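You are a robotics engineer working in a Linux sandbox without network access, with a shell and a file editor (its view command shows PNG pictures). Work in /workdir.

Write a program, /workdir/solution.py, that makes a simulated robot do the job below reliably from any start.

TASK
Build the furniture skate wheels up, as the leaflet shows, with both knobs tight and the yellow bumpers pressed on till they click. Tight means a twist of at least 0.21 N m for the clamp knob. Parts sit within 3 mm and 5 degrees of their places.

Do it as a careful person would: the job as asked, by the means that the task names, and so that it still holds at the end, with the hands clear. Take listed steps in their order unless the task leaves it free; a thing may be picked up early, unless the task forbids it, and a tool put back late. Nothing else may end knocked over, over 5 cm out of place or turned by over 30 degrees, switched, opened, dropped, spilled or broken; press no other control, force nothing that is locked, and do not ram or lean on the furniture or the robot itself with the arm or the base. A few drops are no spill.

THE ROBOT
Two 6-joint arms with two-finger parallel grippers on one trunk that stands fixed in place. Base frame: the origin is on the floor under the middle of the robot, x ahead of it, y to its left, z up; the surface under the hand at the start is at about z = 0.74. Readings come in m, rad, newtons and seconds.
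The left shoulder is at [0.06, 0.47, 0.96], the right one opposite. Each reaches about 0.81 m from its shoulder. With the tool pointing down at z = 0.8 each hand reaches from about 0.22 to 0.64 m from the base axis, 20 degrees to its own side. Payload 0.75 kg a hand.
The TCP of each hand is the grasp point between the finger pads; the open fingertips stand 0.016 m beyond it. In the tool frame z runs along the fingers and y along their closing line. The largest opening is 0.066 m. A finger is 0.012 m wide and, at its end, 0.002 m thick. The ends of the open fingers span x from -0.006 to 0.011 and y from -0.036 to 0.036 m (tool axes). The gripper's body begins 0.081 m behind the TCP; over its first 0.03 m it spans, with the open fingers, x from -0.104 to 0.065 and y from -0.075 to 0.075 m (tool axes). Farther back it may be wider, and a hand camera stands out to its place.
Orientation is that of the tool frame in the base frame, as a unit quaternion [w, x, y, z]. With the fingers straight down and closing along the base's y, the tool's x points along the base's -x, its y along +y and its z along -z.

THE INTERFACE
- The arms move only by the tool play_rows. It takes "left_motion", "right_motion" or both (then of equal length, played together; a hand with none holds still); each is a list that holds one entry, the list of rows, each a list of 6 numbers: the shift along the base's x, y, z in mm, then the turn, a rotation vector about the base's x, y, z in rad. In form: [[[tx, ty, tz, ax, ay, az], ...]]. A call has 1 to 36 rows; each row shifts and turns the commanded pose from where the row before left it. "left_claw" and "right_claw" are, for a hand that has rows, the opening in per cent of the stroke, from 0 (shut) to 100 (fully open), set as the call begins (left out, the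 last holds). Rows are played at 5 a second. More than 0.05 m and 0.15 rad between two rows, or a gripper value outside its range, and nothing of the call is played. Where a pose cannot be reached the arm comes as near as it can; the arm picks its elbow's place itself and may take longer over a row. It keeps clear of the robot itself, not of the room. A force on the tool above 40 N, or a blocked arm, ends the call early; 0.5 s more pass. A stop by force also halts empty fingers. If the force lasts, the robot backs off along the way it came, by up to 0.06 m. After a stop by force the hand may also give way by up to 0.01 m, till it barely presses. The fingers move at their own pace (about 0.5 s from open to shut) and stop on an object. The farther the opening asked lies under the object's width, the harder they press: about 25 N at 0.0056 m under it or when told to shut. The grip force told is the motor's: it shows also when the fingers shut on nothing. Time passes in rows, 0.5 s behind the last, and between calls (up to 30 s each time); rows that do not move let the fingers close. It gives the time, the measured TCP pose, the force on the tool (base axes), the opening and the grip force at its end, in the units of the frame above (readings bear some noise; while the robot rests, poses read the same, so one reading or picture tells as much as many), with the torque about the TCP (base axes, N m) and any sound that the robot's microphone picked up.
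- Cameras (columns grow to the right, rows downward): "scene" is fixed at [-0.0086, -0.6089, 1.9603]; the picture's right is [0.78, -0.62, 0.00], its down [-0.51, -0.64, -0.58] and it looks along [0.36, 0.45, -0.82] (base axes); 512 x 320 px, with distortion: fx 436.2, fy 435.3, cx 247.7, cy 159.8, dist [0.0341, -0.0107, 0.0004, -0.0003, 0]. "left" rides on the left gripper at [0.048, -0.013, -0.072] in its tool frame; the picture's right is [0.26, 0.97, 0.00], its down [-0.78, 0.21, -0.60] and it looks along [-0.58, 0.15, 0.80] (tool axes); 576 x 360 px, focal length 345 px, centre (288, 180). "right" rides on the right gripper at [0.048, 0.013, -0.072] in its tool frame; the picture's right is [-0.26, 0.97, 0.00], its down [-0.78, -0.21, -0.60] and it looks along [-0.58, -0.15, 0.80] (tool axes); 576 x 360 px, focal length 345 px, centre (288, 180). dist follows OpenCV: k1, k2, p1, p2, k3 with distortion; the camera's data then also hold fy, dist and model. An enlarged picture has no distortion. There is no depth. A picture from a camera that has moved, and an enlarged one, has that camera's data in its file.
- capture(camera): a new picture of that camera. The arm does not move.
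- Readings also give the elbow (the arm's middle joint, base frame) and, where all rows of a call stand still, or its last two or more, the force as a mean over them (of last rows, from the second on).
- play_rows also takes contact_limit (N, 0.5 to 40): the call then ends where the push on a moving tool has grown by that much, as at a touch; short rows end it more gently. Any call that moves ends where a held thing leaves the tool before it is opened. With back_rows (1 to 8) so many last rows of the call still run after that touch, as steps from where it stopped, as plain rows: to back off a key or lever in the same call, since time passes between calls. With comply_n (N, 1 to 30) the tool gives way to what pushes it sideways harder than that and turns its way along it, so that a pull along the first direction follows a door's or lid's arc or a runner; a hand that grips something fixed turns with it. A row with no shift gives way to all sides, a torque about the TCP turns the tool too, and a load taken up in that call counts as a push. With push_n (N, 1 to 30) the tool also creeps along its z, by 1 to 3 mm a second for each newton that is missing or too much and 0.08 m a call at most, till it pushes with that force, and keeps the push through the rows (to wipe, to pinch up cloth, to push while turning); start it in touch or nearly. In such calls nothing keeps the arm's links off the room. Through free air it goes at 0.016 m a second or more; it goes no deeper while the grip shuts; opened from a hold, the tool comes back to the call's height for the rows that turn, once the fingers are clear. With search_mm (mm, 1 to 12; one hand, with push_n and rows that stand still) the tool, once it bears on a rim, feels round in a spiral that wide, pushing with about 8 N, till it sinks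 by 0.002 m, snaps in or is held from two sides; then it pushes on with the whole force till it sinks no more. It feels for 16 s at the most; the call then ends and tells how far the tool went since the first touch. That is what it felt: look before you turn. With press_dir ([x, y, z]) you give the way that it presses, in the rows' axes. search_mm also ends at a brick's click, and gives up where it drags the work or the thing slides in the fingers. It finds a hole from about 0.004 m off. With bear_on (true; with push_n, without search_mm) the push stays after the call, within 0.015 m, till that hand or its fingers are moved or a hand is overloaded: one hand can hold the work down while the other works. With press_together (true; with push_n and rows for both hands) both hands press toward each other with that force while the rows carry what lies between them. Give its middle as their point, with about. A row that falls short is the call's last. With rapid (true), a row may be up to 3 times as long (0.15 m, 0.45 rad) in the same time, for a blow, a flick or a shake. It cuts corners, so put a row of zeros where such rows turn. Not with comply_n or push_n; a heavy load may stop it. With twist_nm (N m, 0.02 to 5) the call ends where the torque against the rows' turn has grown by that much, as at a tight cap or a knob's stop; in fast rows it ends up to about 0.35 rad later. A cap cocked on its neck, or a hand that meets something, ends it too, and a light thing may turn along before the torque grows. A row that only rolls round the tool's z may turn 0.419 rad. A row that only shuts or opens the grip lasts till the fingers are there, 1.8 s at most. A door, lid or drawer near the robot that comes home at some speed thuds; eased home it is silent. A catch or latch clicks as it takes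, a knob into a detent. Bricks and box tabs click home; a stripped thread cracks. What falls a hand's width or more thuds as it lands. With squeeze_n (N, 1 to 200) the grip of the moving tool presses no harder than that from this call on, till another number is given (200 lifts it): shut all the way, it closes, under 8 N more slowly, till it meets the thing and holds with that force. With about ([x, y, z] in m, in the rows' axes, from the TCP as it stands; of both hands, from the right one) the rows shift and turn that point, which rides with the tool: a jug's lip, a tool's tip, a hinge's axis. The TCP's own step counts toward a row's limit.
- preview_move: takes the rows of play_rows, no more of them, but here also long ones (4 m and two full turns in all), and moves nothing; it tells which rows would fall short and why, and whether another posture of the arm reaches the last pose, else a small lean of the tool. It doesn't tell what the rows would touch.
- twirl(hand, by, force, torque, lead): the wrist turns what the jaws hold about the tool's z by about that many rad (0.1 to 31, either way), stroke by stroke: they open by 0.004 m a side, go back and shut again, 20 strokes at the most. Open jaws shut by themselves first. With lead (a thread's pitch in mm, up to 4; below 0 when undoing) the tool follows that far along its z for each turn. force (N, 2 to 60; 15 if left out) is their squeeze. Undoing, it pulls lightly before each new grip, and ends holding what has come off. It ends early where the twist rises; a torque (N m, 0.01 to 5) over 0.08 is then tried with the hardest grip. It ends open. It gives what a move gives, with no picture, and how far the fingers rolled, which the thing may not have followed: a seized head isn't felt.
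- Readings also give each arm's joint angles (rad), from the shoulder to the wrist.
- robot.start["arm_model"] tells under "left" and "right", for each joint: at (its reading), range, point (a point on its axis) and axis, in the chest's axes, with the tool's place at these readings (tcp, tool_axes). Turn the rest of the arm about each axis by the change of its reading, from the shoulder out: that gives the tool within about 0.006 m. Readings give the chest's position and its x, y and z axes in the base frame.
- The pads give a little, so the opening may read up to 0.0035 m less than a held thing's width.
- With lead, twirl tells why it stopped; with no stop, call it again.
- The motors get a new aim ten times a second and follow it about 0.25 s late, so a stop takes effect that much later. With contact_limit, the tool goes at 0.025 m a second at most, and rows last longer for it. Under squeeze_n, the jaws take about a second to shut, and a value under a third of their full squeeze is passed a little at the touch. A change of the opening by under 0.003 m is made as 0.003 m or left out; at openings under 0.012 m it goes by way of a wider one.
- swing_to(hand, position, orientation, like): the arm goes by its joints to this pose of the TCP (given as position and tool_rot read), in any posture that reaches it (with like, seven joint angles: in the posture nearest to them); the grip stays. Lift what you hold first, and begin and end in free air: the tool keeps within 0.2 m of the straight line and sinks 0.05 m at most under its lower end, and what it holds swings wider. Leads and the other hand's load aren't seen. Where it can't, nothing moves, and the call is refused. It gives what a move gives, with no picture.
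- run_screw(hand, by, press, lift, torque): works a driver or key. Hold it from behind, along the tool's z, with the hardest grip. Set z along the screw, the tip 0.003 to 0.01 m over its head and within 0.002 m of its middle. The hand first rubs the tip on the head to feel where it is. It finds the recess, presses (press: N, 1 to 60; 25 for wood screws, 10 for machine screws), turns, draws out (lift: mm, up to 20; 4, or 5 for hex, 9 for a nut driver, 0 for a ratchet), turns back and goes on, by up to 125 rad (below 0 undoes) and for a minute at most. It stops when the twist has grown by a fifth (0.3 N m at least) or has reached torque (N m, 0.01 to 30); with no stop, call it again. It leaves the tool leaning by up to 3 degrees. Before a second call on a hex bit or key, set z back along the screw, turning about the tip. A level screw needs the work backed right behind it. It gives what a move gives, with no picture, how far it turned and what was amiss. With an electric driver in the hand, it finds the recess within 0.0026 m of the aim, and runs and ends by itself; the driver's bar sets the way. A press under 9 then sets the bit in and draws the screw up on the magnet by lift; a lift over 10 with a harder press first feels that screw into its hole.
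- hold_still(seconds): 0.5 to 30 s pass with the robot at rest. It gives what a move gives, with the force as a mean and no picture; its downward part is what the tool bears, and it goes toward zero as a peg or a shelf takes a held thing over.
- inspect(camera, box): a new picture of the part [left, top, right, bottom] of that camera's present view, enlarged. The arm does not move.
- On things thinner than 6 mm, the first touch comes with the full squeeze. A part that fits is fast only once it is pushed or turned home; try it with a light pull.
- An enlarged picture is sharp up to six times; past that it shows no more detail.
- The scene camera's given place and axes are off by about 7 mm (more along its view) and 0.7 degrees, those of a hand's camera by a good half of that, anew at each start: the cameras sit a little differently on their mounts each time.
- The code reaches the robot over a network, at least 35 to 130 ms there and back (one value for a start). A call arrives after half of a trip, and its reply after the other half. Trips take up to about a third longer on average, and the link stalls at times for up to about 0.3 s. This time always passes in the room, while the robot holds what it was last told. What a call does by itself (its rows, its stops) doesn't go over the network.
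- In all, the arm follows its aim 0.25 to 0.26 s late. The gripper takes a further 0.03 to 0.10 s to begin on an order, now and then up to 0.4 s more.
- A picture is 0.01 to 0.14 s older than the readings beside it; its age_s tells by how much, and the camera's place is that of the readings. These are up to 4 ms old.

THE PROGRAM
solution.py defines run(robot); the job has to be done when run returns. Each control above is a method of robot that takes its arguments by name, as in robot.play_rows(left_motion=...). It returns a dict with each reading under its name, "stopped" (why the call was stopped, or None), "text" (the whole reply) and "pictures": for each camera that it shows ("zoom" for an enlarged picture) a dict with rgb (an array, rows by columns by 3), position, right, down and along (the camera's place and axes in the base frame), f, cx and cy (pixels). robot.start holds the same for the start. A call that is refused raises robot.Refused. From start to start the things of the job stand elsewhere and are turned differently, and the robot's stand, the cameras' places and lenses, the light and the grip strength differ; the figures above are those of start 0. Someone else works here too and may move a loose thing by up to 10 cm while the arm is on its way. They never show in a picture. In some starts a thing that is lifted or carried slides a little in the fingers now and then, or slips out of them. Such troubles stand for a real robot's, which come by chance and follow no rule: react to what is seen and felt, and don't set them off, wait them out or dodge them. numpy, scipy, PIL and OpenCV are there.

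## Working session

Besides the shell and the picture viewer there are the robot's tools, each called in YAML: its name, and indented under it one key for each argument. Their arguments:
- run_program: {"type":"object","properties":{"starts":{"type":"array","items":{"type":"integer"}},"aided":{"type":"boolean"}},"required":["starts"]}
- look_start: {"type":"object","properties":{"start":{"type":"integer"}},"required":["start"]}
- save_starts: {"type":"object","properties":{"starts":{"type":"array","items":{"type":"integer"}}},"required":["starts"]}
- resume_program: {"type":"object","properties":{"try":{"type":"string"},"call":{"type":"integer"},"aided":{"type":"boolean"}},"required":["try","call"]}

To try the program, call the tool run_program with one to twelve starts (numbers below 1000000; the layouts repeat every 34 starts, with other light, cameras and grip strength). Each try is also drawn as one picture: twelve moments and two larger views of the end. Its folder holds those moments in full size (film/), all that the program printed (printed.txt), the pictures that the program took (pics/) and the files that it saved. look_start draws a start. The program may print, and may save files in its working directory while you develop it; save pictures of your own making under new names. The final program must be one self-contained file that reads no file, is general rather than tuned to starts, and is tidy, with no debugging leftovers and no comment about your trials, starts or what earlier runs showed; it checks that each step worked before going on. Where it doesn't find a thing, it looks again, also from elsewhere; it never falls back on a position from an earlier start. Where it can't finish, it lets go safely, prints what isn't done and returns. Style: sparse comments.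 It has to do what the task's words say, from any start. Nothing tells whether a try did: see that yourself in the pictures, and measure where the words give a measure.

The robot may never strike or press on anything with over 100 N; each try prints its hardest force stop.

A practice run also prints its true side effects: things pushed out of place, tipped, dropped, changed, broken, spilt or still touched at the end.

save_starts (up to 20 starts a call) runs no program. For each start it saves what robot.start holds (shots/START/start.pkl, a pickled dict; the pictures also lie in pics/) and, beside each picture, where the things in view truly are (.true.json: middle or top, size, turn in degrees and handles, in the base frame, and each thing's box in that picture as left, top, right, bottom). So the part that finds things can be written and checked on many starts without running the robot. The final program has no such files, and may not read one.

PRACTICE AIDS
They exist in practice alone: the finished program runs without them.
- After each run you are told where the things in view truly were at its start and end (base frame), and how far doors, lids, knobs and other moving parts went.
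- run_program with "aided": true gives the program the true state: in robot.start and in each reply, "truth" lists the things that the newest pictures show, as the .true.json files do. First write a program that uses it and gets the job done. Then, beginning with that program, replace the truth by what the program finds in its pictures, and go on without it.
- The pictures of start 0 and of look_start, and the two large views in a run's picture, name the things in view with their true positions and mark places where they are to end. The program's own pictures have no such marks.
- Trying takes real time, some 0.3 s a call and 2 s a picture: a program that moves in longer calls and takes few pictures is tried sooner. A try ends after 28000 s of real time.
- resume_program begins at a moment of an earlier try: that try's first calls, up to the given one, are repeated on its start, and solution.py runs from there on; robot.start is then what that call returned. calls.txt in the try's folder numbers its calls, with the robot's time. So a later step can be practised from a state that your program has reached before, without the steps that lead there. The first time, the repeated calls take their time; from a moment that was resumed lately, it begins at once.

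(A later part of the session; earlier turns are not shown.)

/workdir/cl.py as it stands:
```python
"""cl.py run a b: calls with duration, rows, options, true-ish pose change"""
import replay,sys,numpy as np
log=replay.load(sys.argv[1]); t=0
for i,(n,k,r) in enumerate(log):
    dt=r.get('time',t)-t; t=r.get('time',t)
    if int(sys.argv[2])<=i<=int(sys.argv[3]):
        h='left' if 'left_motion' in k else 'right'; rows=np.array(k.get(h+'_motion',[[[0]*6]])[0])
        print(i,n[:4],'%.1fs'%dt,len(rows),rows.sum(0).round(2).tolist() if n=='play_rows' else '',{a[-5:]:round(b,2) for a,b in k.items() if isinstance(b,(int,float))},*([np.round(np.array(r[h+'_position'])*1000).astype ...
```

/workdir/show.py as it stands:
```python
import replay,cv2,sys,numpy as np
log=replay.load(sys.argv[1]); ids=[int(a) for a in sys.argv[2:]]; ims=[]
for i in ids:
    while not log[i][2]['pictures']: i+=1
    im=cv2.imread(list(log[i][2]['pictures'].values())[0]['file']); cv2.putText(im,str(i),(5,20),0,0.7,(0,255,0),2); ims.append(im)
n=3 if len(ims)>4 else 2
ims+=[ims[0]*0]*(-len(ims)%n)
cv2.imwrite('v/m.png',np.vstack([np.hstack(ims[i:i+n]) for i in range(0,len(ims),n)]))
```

```bash
cd /workdir; grep mount runs/01[678]*/trace.txt | awk '{print $1,$(NF-1),substr($NF,1,4)}' | sed 's/runs.//; s/.trace.txt://' | awk '{printf "%s %s %s; ", $1,$2,$3}'; echo; python3 cl.py 018_start14 594 600 | cut -c1-170;  python3 cl.py 018_start14 246 250 | cut -c1-170; python3 cl.py 018_start14 551 555 | cut -c1-170; python3 cl.py 018_start14 574 578 | cut -c1-170;python3 cl.py 018_start14 624 628 | cut -c1-170; python3 cl.py 018_start14 640 644 | cut -c1-170; grep -h 'out of reach' runs/01[2-8]*/trace.txt | sed 's/.*(row [0-9]*: //; s/short by.*//' | sort | uniq -c
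```

```text
016_start0 left 0.68; 016_start0 right 0.74; 016_start0557 the []; 016_start11 left 0.83; 016_start11 right 0.91; 016_start13 left 0.88; 016_start13 right 0.35; 016_start13 right 0.62; 016_start13390 t []; 016_start13405 th []; 016_start3 left 0.82; 016_start3 right 0.97; 016_start3672 the []; 016_start4 left 0.92; 016_start4 right 0.92; 016_start4264 th []; 016_start4484 the []; 016_start9 left 0.81; 016_start9 right 0.92; 017_start13 left 0.87; 017_start13 right 0.35; 017_start13 right 0.61; 017_start15 left 0.86; 017_start15 right 0.85; 017_start21 left 0.84; 017_start21 right 0.97; 017_start23 left 0.81; 017_start23 right 0.97; 017_start29 left 0.90; 017_start29 right 0.89; 017_start3 left 0.82; 017_start3 right 0.97; 018_start1 left 0.95; 018_start1 right 0.97; 018_start14 left 0.86; 018_start14 right 0.67; 018_start2 left 0.94; 018_start2 right 0.64; 018_start27 left 0.71; 018_start27 right 0.85; 018_start7 left 0.76; 018_start7 right 0.72; 018_start8 left 0.98; 018_start8 right 0.96; 
594 capt 0.0s 1  {}
595 play 1.8s 4 [8.02, 3.06, -47.07, 0.0, 0.01, 0.0] {} [ 358 -194  759] F [-6.1, -5.3, 3.8] M [-0.15, 0.21, 0.09] w 0.053 
596 play 1.0s 2 [-0.71, -0.82, -6.0, -0.0, 0.0, 0.0] {} [ 358 -194  758] F [-12.2, -10.3, 15.8] M [0.48, -0.52, -0.1] w 0.0517 
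597 play 1.0s 2 [-1.33, -1.21, -5.26, -0.0, 0.01, 0.0] {} [ 359 -194  758] F [-12.9, -11.4, 23.4] M [0.63, -0.66, -0.04] w 0.0513 
598 play 0.9s 2 [-1.65, -1.3, -5.19, -0.0, 0.01, 0.0] {} [ 359 -194  758] F [-17.1, -14.7, 30.9] M [0.7, -0.79, 0.02] w 0.0509 
599 play 1.2s 2 [-1.97, -1.3, -4.92, -0.01, 0.01, 0.0] {} [ 359 -195  758] F [-2.6, -1.9, 3.1] M [0.32, -0.32, -0.1] w 0.0522 stopped in row 2 (right hand): the force on 
600 hold 1.6s 1  {'conds': 1.0}
246 play 0.9s 2 [-0.83, 0.49, -4.66, 0.0, 0.0, 0.0] {} [ 577 -248  767] F [-10.0, -5.5, 14.8] M [-0.07, 0.68, 0.35] w 0.0515 
247 play 1.0s 2 [-1.16, 0.51, -4.39, 0.0, 0.0, 0.0] {} [ 578 -248  766] F [-20.6, -8.7, 19.7] M [-0.03, 0.44, 0.13] w 0.0519 
248 play 1.0s 2 [-1.44, 0.69, -3.91, 0.0, 0.0, 0.0] {} [ 578 -248  766] F [-16.4, -9.7, 23.4] M [-0.07, 0.88, 0.49] w 0.0519 
249 play 0.8s 1 [0.0, 0.0, 0.0, 0.0, 0.0, 0.0] {'eze_n': 200, '_claw': 0.0} [ 582 -248  767] F [9.0, 2.7, -1.1] M [0.07, -0.18, -0.18] w 0.0467 stopped in row 1 (right ha
250 play 1.3s 1 [0.0, 0.0, 0.0, 0.0, 0.0, 0.0] {'eze_n': 200, '_claw': 75.76} [ 581 -249  767] F [10.6, 2.6, 0.0] M [0.06, 0.17, 0.02] w 0.0494 
551 play 1.0s 2 [0.0, -0.01, -5.32, -0.0, -0.0, -0.0] {} [ 617 -109  791] F [-7.6, -5.4, 7.4] M [-0.13, 0.33, 0.13] w 0.0338 
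552 play 1.8s 6 [0.0, 0.0, 0.0, 0.0, 0.0, 0.0] {'ush_n': 12} [ 618 -108  790] F [-18.5, -11.0, 15.7] M [0.03, 0.42, 0.18] w 0.0338 
553 play 1.8s 6 [0.0, 0.0, 0.0, 0.0, 0.0, 0.0] {'ush_n': 18} [ 618 -108  790] F [-21.3, -13.3, 19.9] M [0.02, 0.72, 0.31] w 0.0338 
554 play 1.6s 6 [0.0, 0.0, 0.0, 0.0, 0.0, 0.0] {'ush_n': 24} [ 619 -108  790] F [-10.3, -6.0, 4.2] M [0.09, -0.2, -0.1] w 0.0338 stopped in row 6 (right hand): the force 
555 play 1.8s 6 [0.0, 0.0, 0.0, 0.0, 0.0, 0.0] {'ush_n': 2} [ 619 -108  790] F [-12.3, -7.4, 10.6] M [-0.08, 0.33, 0.16] w 0.0338 
574 play 1.0s 2 [0.88, 1.39, -2.7, 0.0, -0.01, -0.0] {} [ 359 -192  754] F [1.0, -3.0, 19.8] M [-0.57, 0.66, 0.16] w 0.0538 
575 play 1.0s 2 [0.48, 1.01, -2.58, 0.0, -0.0, 0.0] {} [ 359 -192  754] F [-5.8, -7.0, 26.2] M [-0.71, 0.65, 0.1] w 0.0538 
576 play 1.0s 2 [0.41, 1.01, -2.57, 0.0, -0.0, 0.0] {} [ 359 -192  754] F [-3.7, -8.2, 32.6] M [-1.08, 0.66, 0.2] w 0.0538 
577 play 0.8s 1 [0.0, 0.0, 0.0, 0.0, 0.0, 0.0] {'eze_n': 200, '_claw': 0.0} [ 360 -191  754] F [0.0, -0.3, -0.6] M [0.1, -0.13, -0.1] w 0.0365 stopped in row 1 (right han
578 play 1.4s 4 [0.54, 1.19, 17.93, -0.01, -0.05, -0.01] {} [ 359 -192  764] F [5.1, 3.8, -7.2] M [0.19, -0.23, -0.11] w 0.0367 
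624 play 1.0s 2 [-0.03, -0.58, -2.68, -0.0, 0.0, -0.0] {} [ 357 -199  754] F [-7.5, -5.0, 15.5] M [-0.36, 0.12, 0.1] w 0.0534 
625 play 1.0s 2 [-0.12, -0.59, -2.58, -0.0, 0.0, -0.0] {} [ 358 -199  754] F [-9.8, -6.9, 19.1] M [-0.45, 0.13, 0.11] w 0.0536 
626 play 1.0s 2 [-0.3, -0.59, -2.6, -0.0, 0.0, -0.0] {} [ 358 -199  754] F [-10.5, -7.8, 24.2] M [-0.64, 0.21, 0.07] w 0.0538 
627 play 0.9s 1 [0.0, 0.0, 0.0, 0.0, 0.0, 0.0] {'eze_n': 200, '_claw': 0.0} [ 358 -201  754] F [-2.9, -3.3, 4.8] M [0.19, -0.11, -0.09] w 0.0344 stopped in row 1 (right h
628 play 1.4s 4 [3.21, 2.41, 33.6, 0.02, -0.01, 0.01] {} [ 359 -200  778] F [4.2, 2.0, -7.5] M [0.16, -0.24, -0.05] w 0.0346 
640 play 1.8s 6 [0.0, 0.0, 0.0, 0.0, 0.0, 0.0] {'ush_n': 12} [ 451 -110  788] F [-13.9, -12.1, 16.6] M [0.13, -0.31, -0.13] w 0.0327 
641 play 1.8s 6 [0.0, 0.0, 0.0, 0.0, 0.0, 0.0] {'ush_n': 18} [ 451 -110  788] F [-16.0, -13.0, 20.0] M [0.09, -0.34, -0.2] w 0.0327 
642 play 1.8s 6 [0.0, 0.0, 0.0, 0.0, 0.0, 0.0] {'ush_n': 24} [ 451 -110  788] F [-13.4, -12.2, 26.7] M [-0.14, 0.32, 0.05] w 0.0327 
643 play 1.4s 6 [0.0, 0.0, 0.0, 0.0, 0.0, 0.0] {'ush_n': 30} [ 451 -110  788] F [3.6, 1.4, 4.3] M [0.06, -0.29, -0.1] w 0.0327 stopped in row 5 (right hand): the force on
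644 play 1.8s 6 [0.0, 0.0, 0.0, 0.0, 0.0, 0.0] {'ush_n': 2} [ 451 -110  789] F [-1.5, -1.9, 8.9] M [-0.23, 0.29, 0.11] w 0.0327 
      1 joint 2 at its end (1 is at the shoulder); 
      1 the arm is stretched; 
      1 the arm would meet the robot's body; 
```

```bash
cd /workdir; python3 show.py 018_start14 594 602 609 619
```

```text
(no output)
```

View /workdir/v/m.png

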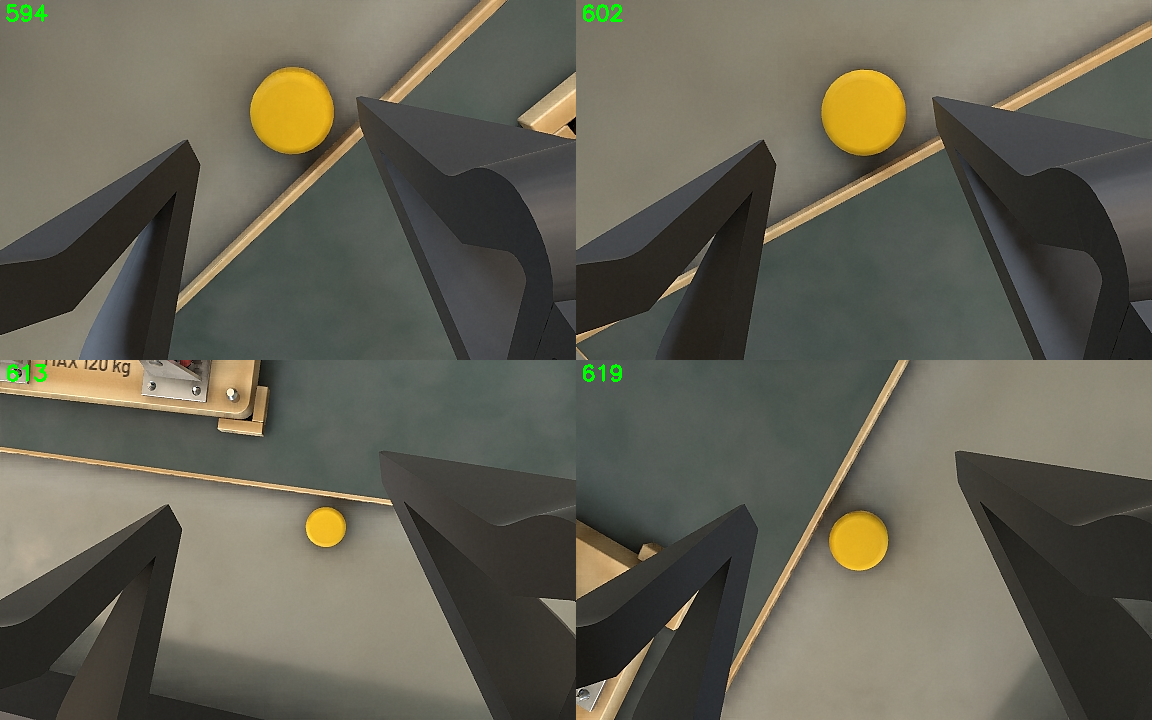

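```bash
cd /workdir; wc -l src/*; cat mk.sh; ls; cat src/f_job.py
```

```text
  127 src/a_base.py
  157 src/b_models.py
  156 src/c_vision.py
  287 src/d_kin.py
  346 src/e_find.py
  653 src/f_job.py
 1726 total
sh build.sh; cat sol.py trace.py "$@" > solution.py; python3 -m pyflakes sol.py 2>/dev/null; python3 -c "import ast;ast.parse(open('solution.py').read())"
build.sh
cl.py
collect.py
dev.py
drops.py
ed.py
exlib.py
exp.py
fake.py
jointlog.py
kin.py
kin_test.py
lag.py
lib0.py
load.txt
mk.sh
montage.py
pics
rect.py
replay.py
runs
shots
show.py
sim.py
simrun.sh
sol.py
solution.py
src
src_old1
src_old2
start0
sumry.py
t.py
trace.py
truths.py
tv.py
v


# ---------------------------------------------------------------- the job

MAT_TINT = np.array([-0.01, -0.10])
SURVEY = np.array([(-90, 300), (60, 300), (-20, 420), (130, 400), (-170, 250), (110, 200), (-120, 430),
                   (-40, 90), (90, 80), (-190, 80), (-260, 330), (20, 520)]) * MM
PITCH = 1.25 * MM
SNUG, TIGHT = 0.2, 0.47
SURE = 3


def note(*words):
    pass


class Eyes:
    """Keeps track of the bench and of the parts on it."""

    def __init__(self, robot):
        self.robot = robot
        self.arms = [Arm(robot, side) for side in HANDS]
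        self.parts, self.bench, self.active, self.lost = [], BENCH, None, None

    def loose(self, kind=None):
        held = [arm.held for arm in self.arms]
        return [p for p in self.parts if kind in (None, p.kind) and p.seat is None and p not in held]

    def use(self, arm):
        if self.active not in (None, arm):
            self.park(self.active)
        self.active = arm

    def park(self, arm):
        q = np.array([-0.15 * arm.sign, -0.25, 1.9, 0, 1.35, np.clip(arm.q[5], -2.7, 2.7)])
        arm.travel(arm.tool(q))

    def look(self, arm, shot=None):
        """A new picture, with the hand's pose set right by what it shows of the bench."""
        view = arm.view(shot or arm.shoot())
        tool, doubt, pair = arm.tool(), arm.doubt(), view.screens[0][0]
        view.screens += [(p.kind.solids, p.T) for p in self.loose()]
        if arm.held:
            view.screens.append((arm.held.kind.solids, tool @ arm.held.grip))
        view.pivot, view.cov, ahead = tool[:3, 3], doubt, view.on_level(view.centre, 0)
        size = np.sqrt(np.trace(view.doubt_at(ahead)[:3, :3]))
        offsets = [(0, 0)] if size < 7 * MM else grid((0, -1, 1), (0, -1, 1)) * min(size, 15 * MM)
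        fit = max((Fit([view], self.bench, np.eye(4), doubt, view.pivot, reaches(view, ahead, 2.5 * size),
                       start=np.r_[d, 0, 0, 0, 0]) for d in offsets), key=lambda f: f.count)
        view.anchored = fit.share > 0.45 and fit.count > 30
        note("look", arm, view, fit)
        if view.anchored:
            view.T, view.cov = inv(fit.T) @ view.T, fit.cov
            arm.learn(inv(fit.T) @ tool, fit.cov)
        view.screens = [(pair, arm.tool()), ([s for s in self.bench if s.bulky], np.eye(4))]
        return view

    def balance(self, arm, view):
        """Takes the camera's colour cast from the mat."""
        P = grid(np.arange(-140, 141, 10), np.arange(-420, 421, 10), [-20]) * MM
        uv = view.project(P)
        u, v = uv[view.holds(uv) & ~view.hidden(P, view.screens)].astype(int).T
        if len(u) > 50:
            arm.cast = np.median(view.tints[v, u], 0) - MAT_TINT

    def scan(self, view, known=()):
        """Brings the list of loose parts up to date, but for the known ones; returns those that the view shows."""
        seen = list(known)
        for kind in KINDS:
            done = [p for p in self.parts if p.kind is kind and (p.seat is not None or p in known)]
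            for outline, p in patches(view, kind, done):
                if not view.holds(outline, 2).all() and any(norm(q.middle - p) < 0.05 for q in self.loose(kind)):
                    continue
                if any(q.rank >= SURE and overlap(silhouette(view, kind, q.T)[0], outline) > 0.85 for q in self.loose(kind)):
                    continue
                fit = find(view, kind, outline, p)
                note("found", kind, view, fit)
                clash = any(norm(q.middle - apply(fit.T, kind.middle)) < 32 * MM for q in self.parts if q.kind is not kind)
                if fit.score > (0.68 if fit.shown > 0.95 else 0.8) and fit.shown > 0.7 and not clash:
                    seen.append(self.enter(kind, fit, known))
        for part in self.loose():
            if part not in seen and self.gone(view, part):
                note("gone", part.kind.name, part.middle)
                self.parts.remove(part)
        return seen

    def gone(self, view, part):
        P = apply(part.T, part.kind.solids[0].corners[::5] / 2 + part.kind.middle / 2)
        uv, others = view.project(P), [(p.kind.solids, p.T) for p in self.loose() if p is not part]
        if not view.holds(uv, 15).all() or view.hidden(P, view.screens + others).any():
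            return False
        u, v = uv.astype(int).T
        return view.maps[part.kind.colour][v, u].mean() < 0.08

    def enter(self, kind, fit, known):
        new = Part(kind, fit.T, fit.rank + fit.shown)
        for part in self.loose(kind):
            if norm(part.middle - new.middle) < 26 * MM:
                same = norm(part.middle - new.middle) < 8 * MM
                if part not in known and not (same and part.rank > new.rank):
                    part.T, part.rank, part.checked = new.T, new.rank, False
                return part
        self.parts.append(new)
        return new

    def update(self, view, part):
        """Finds a part again about where it was; tells whether it is there."""
        fit = refind(view, part.kind, part.T)
        note("refit", part.kind, view, fit)
        there = bool(fit.score > 0.62)
        part.T, part.rank = (fit.T, SURE) if there else (part.T, 0)
        return there

    def confirm(self, arm, part):
        view = self.look(arm)
        if not self.update(view, part) and part not in self.scan(view):
            self.lose(part, part.middle)
            raise Setback("it is not where it was put")

    def lose(self, part, near):
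        self.parts, self.lost = [p for p in self.parts if p is not part], near

    def begin(self):
        """Each arm finds its camera's place, the deck, and the parts on its side."""
        for arm in self.arms:
            calibrated = arm.calibrate(self.robot.start["pictures"][arm.side])
            self.park(arm)
            if not calibrated:
                arm.calibrate(arm.shoot())
        for arm in self.arms:
            self.use(arm)
            for x, y in ((0.5, 0.17), (0.56, 0.1), (0.45, 0.25), (0.58, 0.25)):
                arm.base = np.eye(4)
                arm.travel(arm.overview(np.array([x, y * arm.sign]), 1.14))
                shot = arm.shoot()
                arm.base = inv(find_deck(arm.view(shot)))
                view = self.look(arm, shot)
                if view.anchored:
                    self.balance(arm, view)
                    break
            else:
                raise Setback("the deck was not found")
            for n, at in enumerate(SURVEY[:7]):
                here = [p.kind for p in self.parts if p.T[1, 3] * arm.sign > 0]
                if n >= 2 and all(2 * here.count(kind) >= len(kind.seats) for kind in KINDS):
                    break
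                self.survey(arm, at * (1, arm.sign))

    def survey(self, arm, at):
        self.use(arm)
        arm.travel(arm.overview(at, 0.28), **arm.claw(0.066))
        view = self.look(arm)
        self.scan(view)
        return view

    def search(self, kind, near):
        """Looks about a point, and then all over the bench, until another part of a kind shows."""
        known, studied = [p for p in self.parts if p.kind is kind], []
        places = sorted(np.vstack([SURVEY, SURVEY * (1, -1)]), key=lambda at: (at[1] * near[1] < 0, norm(at - near[:2])))
        for at in [near[:2]] + places:
            arm = self.arms[int(at[1] < 0)]
            view = self.survey(arm, at)
            known = [p for p in known if p in self.parts]
            leads = [(find(view, kind, outline, p).score, p) for outline, p in patches(view, kind, known)]
            for score, p in sorted(leads, key=lambda lead: -lead[0]):
                if score > 0.5 * (kind is KNOBS) - 0.01 and all(norm(p - q) > 25 * MM for q in studied):
                    studied.append(p)
                    if self.study(arm, kind, p, known):
                        return
            if any(p not in known for p in self.loose(kind)):
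                return

    def study(self, arm, kind, p, known):
        """Looks at a patch from several sides; tells whether it is a part, lying in whatever way."""
        poses, sides = arm.viewpoints(p)
        sightings, cost = [], -sides[:, 2]
        for _ in range(5 if len(poses) else 0):
            k = np.argmin(cost + 0.05 * abs(arm.joints(poses) - arm.q).sum(1))
            cost = cost + 2 * ramp(norm(sides - sides[k]), 0.7, 0)
            if room(poses[k, None], gripper(0.066), self.obstacles()) < 0:
                continue
            arm.travel(poses[k])
            view = self.look(arm)
            off = [(norm(hull(outline)[1] - view.project(p)), outline) for outline, _ in patches(view, kind, known)]
            off, outline = min(off, key=lambda pair: pair[0], default=(np.inf, None))
            if off < 70:
                sightings.append((view, outline))
                p = crossing(sightings, p)
            if len(sightings) == 3:
                break
        fit = find_anyhow(sightings, kind, p) if len(sightings) > 1 else None
        note("studied", kind, sightings, fit)
        if not fit or fit.rank < 0.65:
            return False
        part = Part(kind, fit.T, SURE)
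        self.parts = [q for q in self.parts if q.kind is not kind or q in known or norm(q.middle - p) > 45 * MM] + [part]
        if kind is BUMPERS:
            for view, _ in sightings:
                self.orient(view, part)
        return True

    def check_ends(self, arm, part):
        """Looks at an end of a fallen bumper, to tell on which side its hole is."""
        poses = (part.T @ BUMPERS.grasps[::2] @ pose(np.array([60, 0, -100]) * MM)).reshape(-1, 4, 4)
        facing = abs(unit(apply(poses, arm.mount[:3, 3]) - part.middle) @ part.T[:3, 2])
        cost = abs(facing - 0.8) + abs(poses[:, 2, 1]) + (1 + poses[:, 2, 2]) / 2
        fine = (arm.spare(arm.joints(poses)) > 0.05) & (apply(poses, gripper(0.066)[::4])[..., 2].min(1) > 0.03)
        self.use(arm)
        for T in poses[fine][np.argsort(cost[fine])][:30:10]:
            if room(T[None], gripper(0.066), self.obstacles(part)) > 0:
                arm.travel(T, **arm.claw(0.066))
                view = self.look(arm)
                if not self.update(view, part):
                    break
                self.orient(view, part)
                if part.checked:
                    break
        part.checked = True

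    def orient(self, view, part):
        end, hole = hollow_face(view, part.T)
        if end and hole != (end < 0):
            part.T = part.T @ about(rot(0, np.pi), BUMPERS.middle)
        part.checked |= end != 0

    def obstacles(self, part=None):
        fixed = [s for s in self.bench + AROUND if s not in BOARD + DECK[:1]]
        return [(fixed, np.eye(4))] + [(p.kind.solids, p.T) for p in self.loose() if p is not part]


class Planner(Eyes):
    """Chooses the arm, the part and the grasp."""

    def options(self, arm, part, T=None, guide=0.0):
        return Options(arm, part.kind, part.T if T is None else T, self.obstacles(part), T is not None, guide)

    def spots(self, arm, part):
        """Poses on free, flat places in which to set a part down for a new grasp, the handiest first."""
        kind, shoulder = part.kind, apply(arm.base, arm.chain.shoulder)
        P = np.vstack([grid(np.arange(-100, 101, 40), np.r_[-380:-200:40, 220:390:40], [0]),
                       grid([-215], np.arange(-360, 361, 60), [0]), grid((-50, 0, 50), [0], [0])]) * MM
        P = [p for p in P if all(norm((p - q.middle)[:2]) > kind.radius + q.kind.radius + 12 * MM
                                 for q in self.parts if q is not part)]
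        P.sort(key=lambda p: abs(norm((p - shoulder)[:2]) - 0.47) + 0.2 * norm(p - part.middle))
        stances = [(np.eye(3), (30, -30, 60, -60, 0) if kind.period == np.pi else (0,))]
        if lean_of(part.T) > 1:
            stances += [(R, (180, 150, 210, 90, -90)) for R in kind.falls[:1] if kind is not CASTORS]
            stances += [(rot(1, a), (0, 180)) for a in (15 * DEG,) if kind is CASTORS]
        for R, turns in stances:
            for p in P[:8]:
                heading = np.arctan2(p[1] - shoulder[1], p[0] - shoulder[0])
                for turn in turns:
                    yield kind.resting(rot(2, heading + arm.sign * turn * DEG) @ R, p)[0]

    def plan(self, kind, seat):
        """The next transfer toward a seat: arm, part, goal, and the grasps to pick and to put."""
        loose = self.loose(kind)
        for parts in [p for p in loose if p.T[1, 3] * seat[1, 3] > 0], loose:
            best = self.cheapest(parts, seat)
            if np.isfinite(best[0]):
                note("plan", kind, seat, best)
                return best[1:]
        if loose:
            doubted = min(loose, key=lambda p: norm(p.middle - seat[:3, 3]))
            self.lose(doubted, doubted.middle)
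        raise NoWay("no way was found to bring it there")

    def cheapest(self, parts, seat):
        best, staged = (np.inf,), []
        for part in parts:
            for arm in self.arms:
                picks, puts = self.options(arm, part), self.options(arm, part, seat, part.kind.guide)
                cost, first, last = picks.pair(puts)
                best = min(best, (cost + part.setbacks, arm, part, seat, first, last), key=lambda plan: plan[0])
                staged.append((picks, puts, arm, part))
        if not staged:
            return best
        floor, puts, setter = min(((puts.least(), puts, arm) for _, puts, arm, _ in staged), key=lambda s: s[0])
        for picks, _, arm, part in sorted(staged, key=lambda s: s[0].least() + s[3].setbacks + (s[2] is not setter)):
            least = picks.least() + floor + part.setbacks + 2.5 + 3 * part.moves
            for spot in self.spots(setter, part):
                if best[0] <= least + 1:
                    break
                cost, first, last = picks.pair(self.options(arm, part, spot))
                if cost + floor + 2.5 < best[0]:
                    onward = min(self.options(setter, part, spot).pair(puts)[0], 20 + 10 * lean_of(spot))
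                    cost += onward + part.setbacks + 1.5 + 3 * part.moves
                    best = min(best, (cost, arm, part, spot, first, last), key=lambda plan: plan[0])
        return best

    def sweep(self, arm, knob, seat):
        """The longest clockwise stroke about a knob, as poses of the tool in the seat's frame."""
        best, bodies = [], self.obstacles(knob)
< truncated lines 341-380 >
...rasp) < 3 * MM:
            arm.grip(kind.opening(grasp))
            arm.line(arm.tool() @ BACK_OFF)
            self.lose(part, part.middle)
            raise Setback("the fingers did not close on it")
        part.grip = inv(arm.tool()) @ T @ pose(R=rot(2, kind.askew(grasp)))
        part.grip[1, 3] -= apply(part.grip @ grasp, PAD)[1]
        arm.held, part.origin = part, arm.tool()
        arm.line(raised(arm.tool(), 25 * MM), 12 * MM, touching=True)
        if arm.tool()[2, 3] < part.origin[2, 3] + 8 * MM:
            arm.line(part.origin, touching=True)
            self.release(arm)
            raise Setback("it is stuck")

    def in_hand(self, arm):
        """Looks where the hand is and how the part sits in the fingers."""
        part, kind = arm.held, arm.held.kind
        if arm.width < 12 * MM:
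            raise Setback("it slipped out of the fingers")
        view = self.look(arm)
        tool = arm.tool()
        guess, axes = tool @ part.grip, tool[:3, :3]
        turn = (4 if kind.period == np.pi else 2) * DEG
        across = part.grip[1, :3]
        squash = (kind is BUMPERS) * np.clip(1 - (arm.width + 1.2 * MM) / kind.span(inv(part.grip)), 0, 0.09)
        shape = about(np.eye(3) - squash * np.outer(across, across), kind.middle)
        fits = [fit_part(view, kind, T, spread(np.array([2.5, 1, 2.5]) * MM, turn, axes), 4 * MM, shape)
                for T in [guess] + [hanging(guess)] * (kind is CASTORS)]
        if max(f.score for f in fits) < 0.8:
            guesses = [about(exp(axes[:, 1] * a * DEG), apply(tool, PAD)) @ guess for a in (0, -15, 15, -30, 30)]
            guesses += [guess @ about(rot(0, a * DEG), UP * AXLE) if kind is CASTORS else raised(guess, a * 0.6 * MM)
                        for a in (-10, 10)]
            for T in guesses:
                fits.append(fit_part(view, kind, T, spread(np.array([6, 1.5, 6]) * MM, 2 * turn, axes), 9 * MM, shape))
                fits[-1].score -= 0.08
        fit = max(fits, key=lambda f: f.score)
        note("held", kind, view, fit)
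        if fit.score > 0.4:
            part.grip = inv(tool) @ fit.T
        return fit.score > 0.4

    def aimed(self, arm, tool, goal):
        """The tool's pose, near the given one, that brings the held part to goal."""
        return goal @ inv(arm.held.kind.like(tool @ arm.held.grip, goal)) @ tool

    def miss(self, arm, goal):
        return arm.held.kind.miss(arm.tool() @ arm.held.grip, goal)

    def align(self, arm, goal, height):
        """Brings the held part square over its goal."""
        kind, hover = arm.held.kind, raised(goal, height)
        for n in range(4):
            target = self.aimed(arm, arm.tool(), goal)
            if (arm.spare(arm.joints(target)) < -0.06
                    or room(target[None], gripper(arm.width), self.obstacles()) < -3.5 * MM):
                raise Setback("it has shifted too far in the fingers")
            arm.descend(raised(target, height))
            seen = self.in_hand(arm)
            miss = self.miss(arm, hover)
            note("hover", miss)
            square = norm(miss[3:]) < ((1.3 if kind.period == np.pi else 2.5) + 0.4 * n) * DEG
            if seen and square and norm(miss[:2]) < 4 * MM and miss[2] < 6 * MM:
                return
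        raise Setback("it could not be brought over its place")

    def lower(self, arm, goal, guide):
        """Lets the held part down in steps, steered until it meets its pins; returns the height that is left."""
        miss, waits = self.miss(arm, goal)[:3], 0
        asked = -miss[2]
        while asked > -2.5 * MM and -miss[2] - asked < 5 * MM and -miss[2] > 0.3 * MM:
            height = -miss[2]
            free = height > guide + 1.2 * MM
            step = min((7 if not -6 * MM < height - guide < 14 * MM else 4) * MM, asked + 2.6 * MM)
            if guide and free and height < guide + 6 * MM and norm(miss[:2]) > 1.1 * MM and waits < 3:
                step, waits = 0.6 * MM, waits + 1
            arm.steer(apply(arm.tool(), arm.held.grip[:3, 3]), np.r_[0.8 * free * miss[:2], -step], height - step < guide + MM)
            miss, asked = self.miss(arm, goal)[:3], asked - step
            if -miss[2] > guide + 3 * MM:
                asked = max(asked, -miss[2] - 3 * MM)
            note("step", miss, asked)
        return -miss[2]

    def insert(self, arm, seat):
        kind = arm.held.kind
        goal, guide = raised(seat, kind.rest), kind.guide - kind.rest
        for n in range(5):
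            self.align(arm, goal, guide + 12 * MM)
            left = self.lower(arm, goal, guide)
            if left < (min(3 * MM, guide / 2) if n < 2 else guide - 2.5 * MM):
                return
            arm.line(raised(arm.tool(), guide - left + 25 * MM), 10 * MM, touching=True)
            self.in_hand(arm)
        raise Setback("it does not go onto its pins")

    def release(self, arm):
        """Lets go, backs off and looks where the part has come to rest."""
        part, arm.held = arm.held, None
        part.T = arm.tool() @ part.grip
        arm.grip(arm.width + 12 * MM)
        arm.line(arm.tool() @ BACK_OFF, 12 * MM, touching=True)
        self.confirm(arm, part)

    def set_down(self, arm, tool, goal):
        arm.travel(self.aimed(arm, tool, raised(goal, 40 * MM)))
        self.in_hand(arm)
        arm.descend(self.aimed(arm, arm.tool(), raised(goal, 10 * MM)))
        self.lower(arm, goal, 0)
        self.release(arm)

    def transfer(self, arm, part, goal, first, last, seat):
        kind = part.kind
        self.pick(arm, part, first)
        if kind is CASTORS and abs(part.T[2, 0]) < 0.5:
            part.grip = inv(goal @ last) @ hanging(goal @ last @ part.grip)
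        if goal is not seat:
            part.moves += 1
            return self.set_down(arm, goal @ last, goal)
        arm.travel(self.aimed(arm, goal @ last, raised(goal, kind.guide + 40 * MM)))
        self.in_hand(arm)
        self.insert(arm, seat)
        if kind is BUMPERS:
            self.press(arm, seat)
        self.release(arm)

    def clicked(self, seat):
        return any(norm(at - seat[:2, 3]) < 60 * MM for arm in self.arms for at in arm.clicks)

    def press(self, arm, seat):
        """Pushes straight down, ever harder, until the bumper snaps home."""
        for force in 12, 18, 24, 30:
            if self.clicked(seat) or arm.push(force):
                break
            note("press", force, "snap" * self.clicked(seat))
        arm.push(2)

    def press_on_top(self, bumper, seat):
        """Presses a bumper that sits on its peg with the shut fingertips."""
        puts = [self.options(arm, bumper, seat) for arm in self.arms]
        arm, put = min(zip(self.arms, puts), key=lambda pair: pair[1].least())
        R = put.poses.reshape(-1, 4, 4)[put.cost.argmin(), :3, :3]
        target = pose(apply(seat, UP * 23 * MM) - R @ (3 * MM, 0, 16 * MM), R)
        self.use(arm)
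        arm.travel(raised(target, 40 * MM), **arm.claw(0))
        self.look(arm)
        arm.descend(raised(target, 8 * MM))
        arm.ease(raised(target, -2 * MM))
        self.press(arm, seat)
        arm.line(arm.tool() @ BACK_OFF, touching=True)
        arm.grip(0.05)
        self.confirm(arm, bumper)
        if not self.clicked(seat):
            raise Setback("it does not click")

    def gauge(self, arm, knob, seat):
        """Looks how high a knob stands on its stud."""
        view = self.look(arm)
        cov = spread(np.array([0.7, 0.7, 2.5]) * MM, np.array([1.5, 1.5, 12]) * DEG) + view.doubt_at(knob.middle)
        guess = pose(np.r_[seat[:2, 3], knob.T[2, 3]])
        fit = max((fit_part(view, KNOBS, guess @ pose(R=rot(2, a * DEG)), cov, 4 * MM) for a in (0, 20, 40)),
                  key=lambda f: f.score)
        note("refit", KNOBS, view, fit)
        if fit.score > 0.5:
            knob.T = pose(np.r_[seat[:2, 3], fit.T[2, 3]], rot(2, yaw_of(fit.T)))
        return knob.T[2, 3] - seat[2, 3]

    def turn(self, arm, poses, gently):
        """One stroke, from grip to letting go. Returns the highest twist, or None if the fingers met no knob."""
        if gap(arm.tool(), poses[0])[2] > 6 * MM:
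            arm.line(raised(poses[0], 12 * MM))
        arm.ease(poses[0], 2 * MM)
        twists = []
        if 22 * MM < arm.grip(0, 200 if gently else 12) < 35 * MM:
            if gently:
                for T in np.vstack([between(A, B, 3)[1:] for A, B in zip(poses, poses[1:])]):
                    stopped = arm.follow(arm.posture(T[None])[1:], True, may_stop=True)
                    note("twist", arm, T)
                    twists.append(arm.torque)
                    if stopped or np.mean(twists[-2:]) > TIGHT:
                        break
            else:
                stopped = arm.trace(arm.posture(poses[1:]), 20 * MM, touching=True, push=2, may_stop=True, twist_nm=0.15)
                note("stroke", arm, poses[-1])
                twists.append(min(max(arm.torque, stopped * SNUG), TIGHT))
        arm.grip(46 * MM)
        return np.mean(twists[-2:]) if twists else None

    def screw(self, knob, seat):
        """Runs a knob down its stud, stroke by stroke, and tightens it in small steps."""
        arm, stroke = max(((arm, self.sweep(arm, knob, seat)) for arm in self.arms), key=lambda pair: len(pair[1]))
        if len(stroke) < 3:
            raise Setback("there is no room to turn it")
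        self.use(arm)
        arm.travel(raised(seat, 40 * MM) @ stroke[0], **arm.claw(46 * MM))
        height = self.gauge(arm, knob, seat)
        arm.descend(raised(seat, height + 5 * MM) @ stroke[0])
        sweep, turned, twists = (len(stroke) - 1) * 10, 0, [0, 0]
        note("sweep", arm.side, sweep, np.arccos(-stroke[0][2, 2]) / DEG)
        while turned < 3600:
            poses = raised(seat, np.clip(height - turned % 720 / 360 * PITCH, 0, 8 * MM)) @ stroke
            twists.append(self.turn(arm, poses, twists[-1] >= SNUG))
            if twists[-1] is None:
                break
            knob.tight = twists[-1] > TIGHT or min(twists[-3:]) > 0.33
            if knob.tight:
                break
            back = poses[:norm(gap(arm.tool()[None], poses)[:, 3:]).argmin() + 1][::-1]
            arm.trace(arm.posture(back), 30 * MM, touching=True)
            turned += sweep
            if turned % 720 < sweep:
                height = self.gauge(arm, knob, seat)
        arm.line(raised(arm.tool(), 35 * MM), 12 * MM, touching=True)
        if not knob.tight:
            self.confirm(arm, knob)
            raise Setback("it does not come tight")
        if self.gauge(arm, knob, seat) > 3.5 * MM:
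            knob.tight = False
            raise Setback("it is tight, but not down on its bar")

    def put_back(self, arm):
        """Sets the held part down on a free spot, or else where it was."""
        part = arm.held
        turns = pose(R=rot(2, np.arange(12) * 30 * DEG))
        spots = np.vstack([spot @ turns for spot in self.spots(arm, part) if lean_of(spot) < 0.1])
        tools = spots @ inv(part.grip)
        q = arm.joints(tools)
        fine = np.minimum(arm.spare(q), arm.spare(arm.joints(tools @ BACK_OFF))) > 0.08
        for k in sorted(np.flatnonzero(fine), key=lambda k: abs(q[k] - arm.q).sum())[:40]:
            if room(tools[k, None], gripper(arm.width + 12 * MM), self.obstacles()) > 0:
                return self.set_down(arm, tools[k], spots[k])
        self.set_down(arm, part.origin, part.origin @ part.grip)

    def recover(self):
        """After a setback: frees the hand, and notes what it has dropped."""
        arm = self.active
        arm.rest(1.0)
        part = arm.held
        if part and arm.width < 12 * MM:
            self.lose(part, arm.tool()[:3, 3])
            arm.held = None
        elif part:
            part.setbacks += 1
            part.T = arm.tool() @ part.grip
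            if any(part.sits(seat) for seat in self.vacant(part.kind)):
                self.release(arm)
            else:
                self.put_back(arm)
        elif arm.width < 40 * MM:
            arm.grip(arm.width + 12 * MM)

    def advance(self, kind, seat):
        """Takes the next step toward filling a seat."""
        part = next((p for p in self.loose(kind) if p.sits(seat)), None)
        if self.lost is not None or not self.loose(kind):
            near, self.lost = seat[:3, 3] * (0, 3, 0) if self.lost is None else self.lost, None
            self.search(kind, near)
        elif not part:
            arm, part, goal, first, last = self.plan(kind, seat)
            if kind is BUMPERS and lean_of(part.T) > 1 and not part.checked:
                self.check_ends(arm, part)
            else:
                self.transfer(arm, part, goal, first, last, seat)
        elif kind is KNOBS and not part.tight:
            self.screw(part, seat)
        elif kind is BUMPERS and not self.clicked(seat):
            self.press_on_top(part, seat)
        else:
            part.seat = seat
            part.T = kind.like(seat, part.T)
            self.bench = self.bench + [s.moved(part.T) for s in kind.solids]

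    def vacant(self, kind):
        return [seat for seat in kind.seats if not any(p.seat is seat for p in self.parts)]

    def fit_all(self, kind):
        seats = sorted(kind.seats, key=lambda T: (-T[1, 3] * self.active.sign, -T[0, 3]))
        for _ in range(10 + 6 * len(seats)):
            try:
                self.advance(kind, seats[0])
            except (Setback, self.robot.Refused) as why:
                print("%s: %s" % (kind.name, why))
                self.free_hand(kind)
                if isinstance(why, NoWay):
                    seats = seats[1:] + seats[:1]
            seats = [seat for seat in seats if any(seat is T for T in self.vacant(kind))]
            if not seats:
                return
        raise Setback("a %s could not be fitted" % kind.name)

    def free_hand(self, kind):
        for _ in range(3):
            try:
                return self.recover()
            except (Setback, self.robot.Refused) as why:
                print("%s: %s" % (kind.name, why))
        raise Setback("the hand could not be freed")

    def clear_away(self):
        """Opens a hand that still holds something, and parks the arm."""
        arm = self.active
        if arm and arm.held:
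            arm.send([raised(arm.command, -20 * MM * k) for k in range(1, 12)], True, contact_limit=10)
            arm.grip(0.066)
            arm.held = None
        if arm:
            self.park(arm)


def run(robot):
    job = Job(robot)
    try:
        job.begin()
        for kind in KINDS:
            job.fit_all(kind)
    except (Setback, robot.Refused) as why:
        print("Stopped: %s." % why)
    try:
        job.clear_away()
    except (Setback, robot.Refused) as why:
        print("The arm is not parked: %s." % why)
    undone = ["%d x %s" % (len(job.vacant(kind)), kind.name) for kind in KINDS if job.vacant(kind)]
    print("Not fitted: %s." % ", ".join(undone) if undone else "The skate is built.")
```

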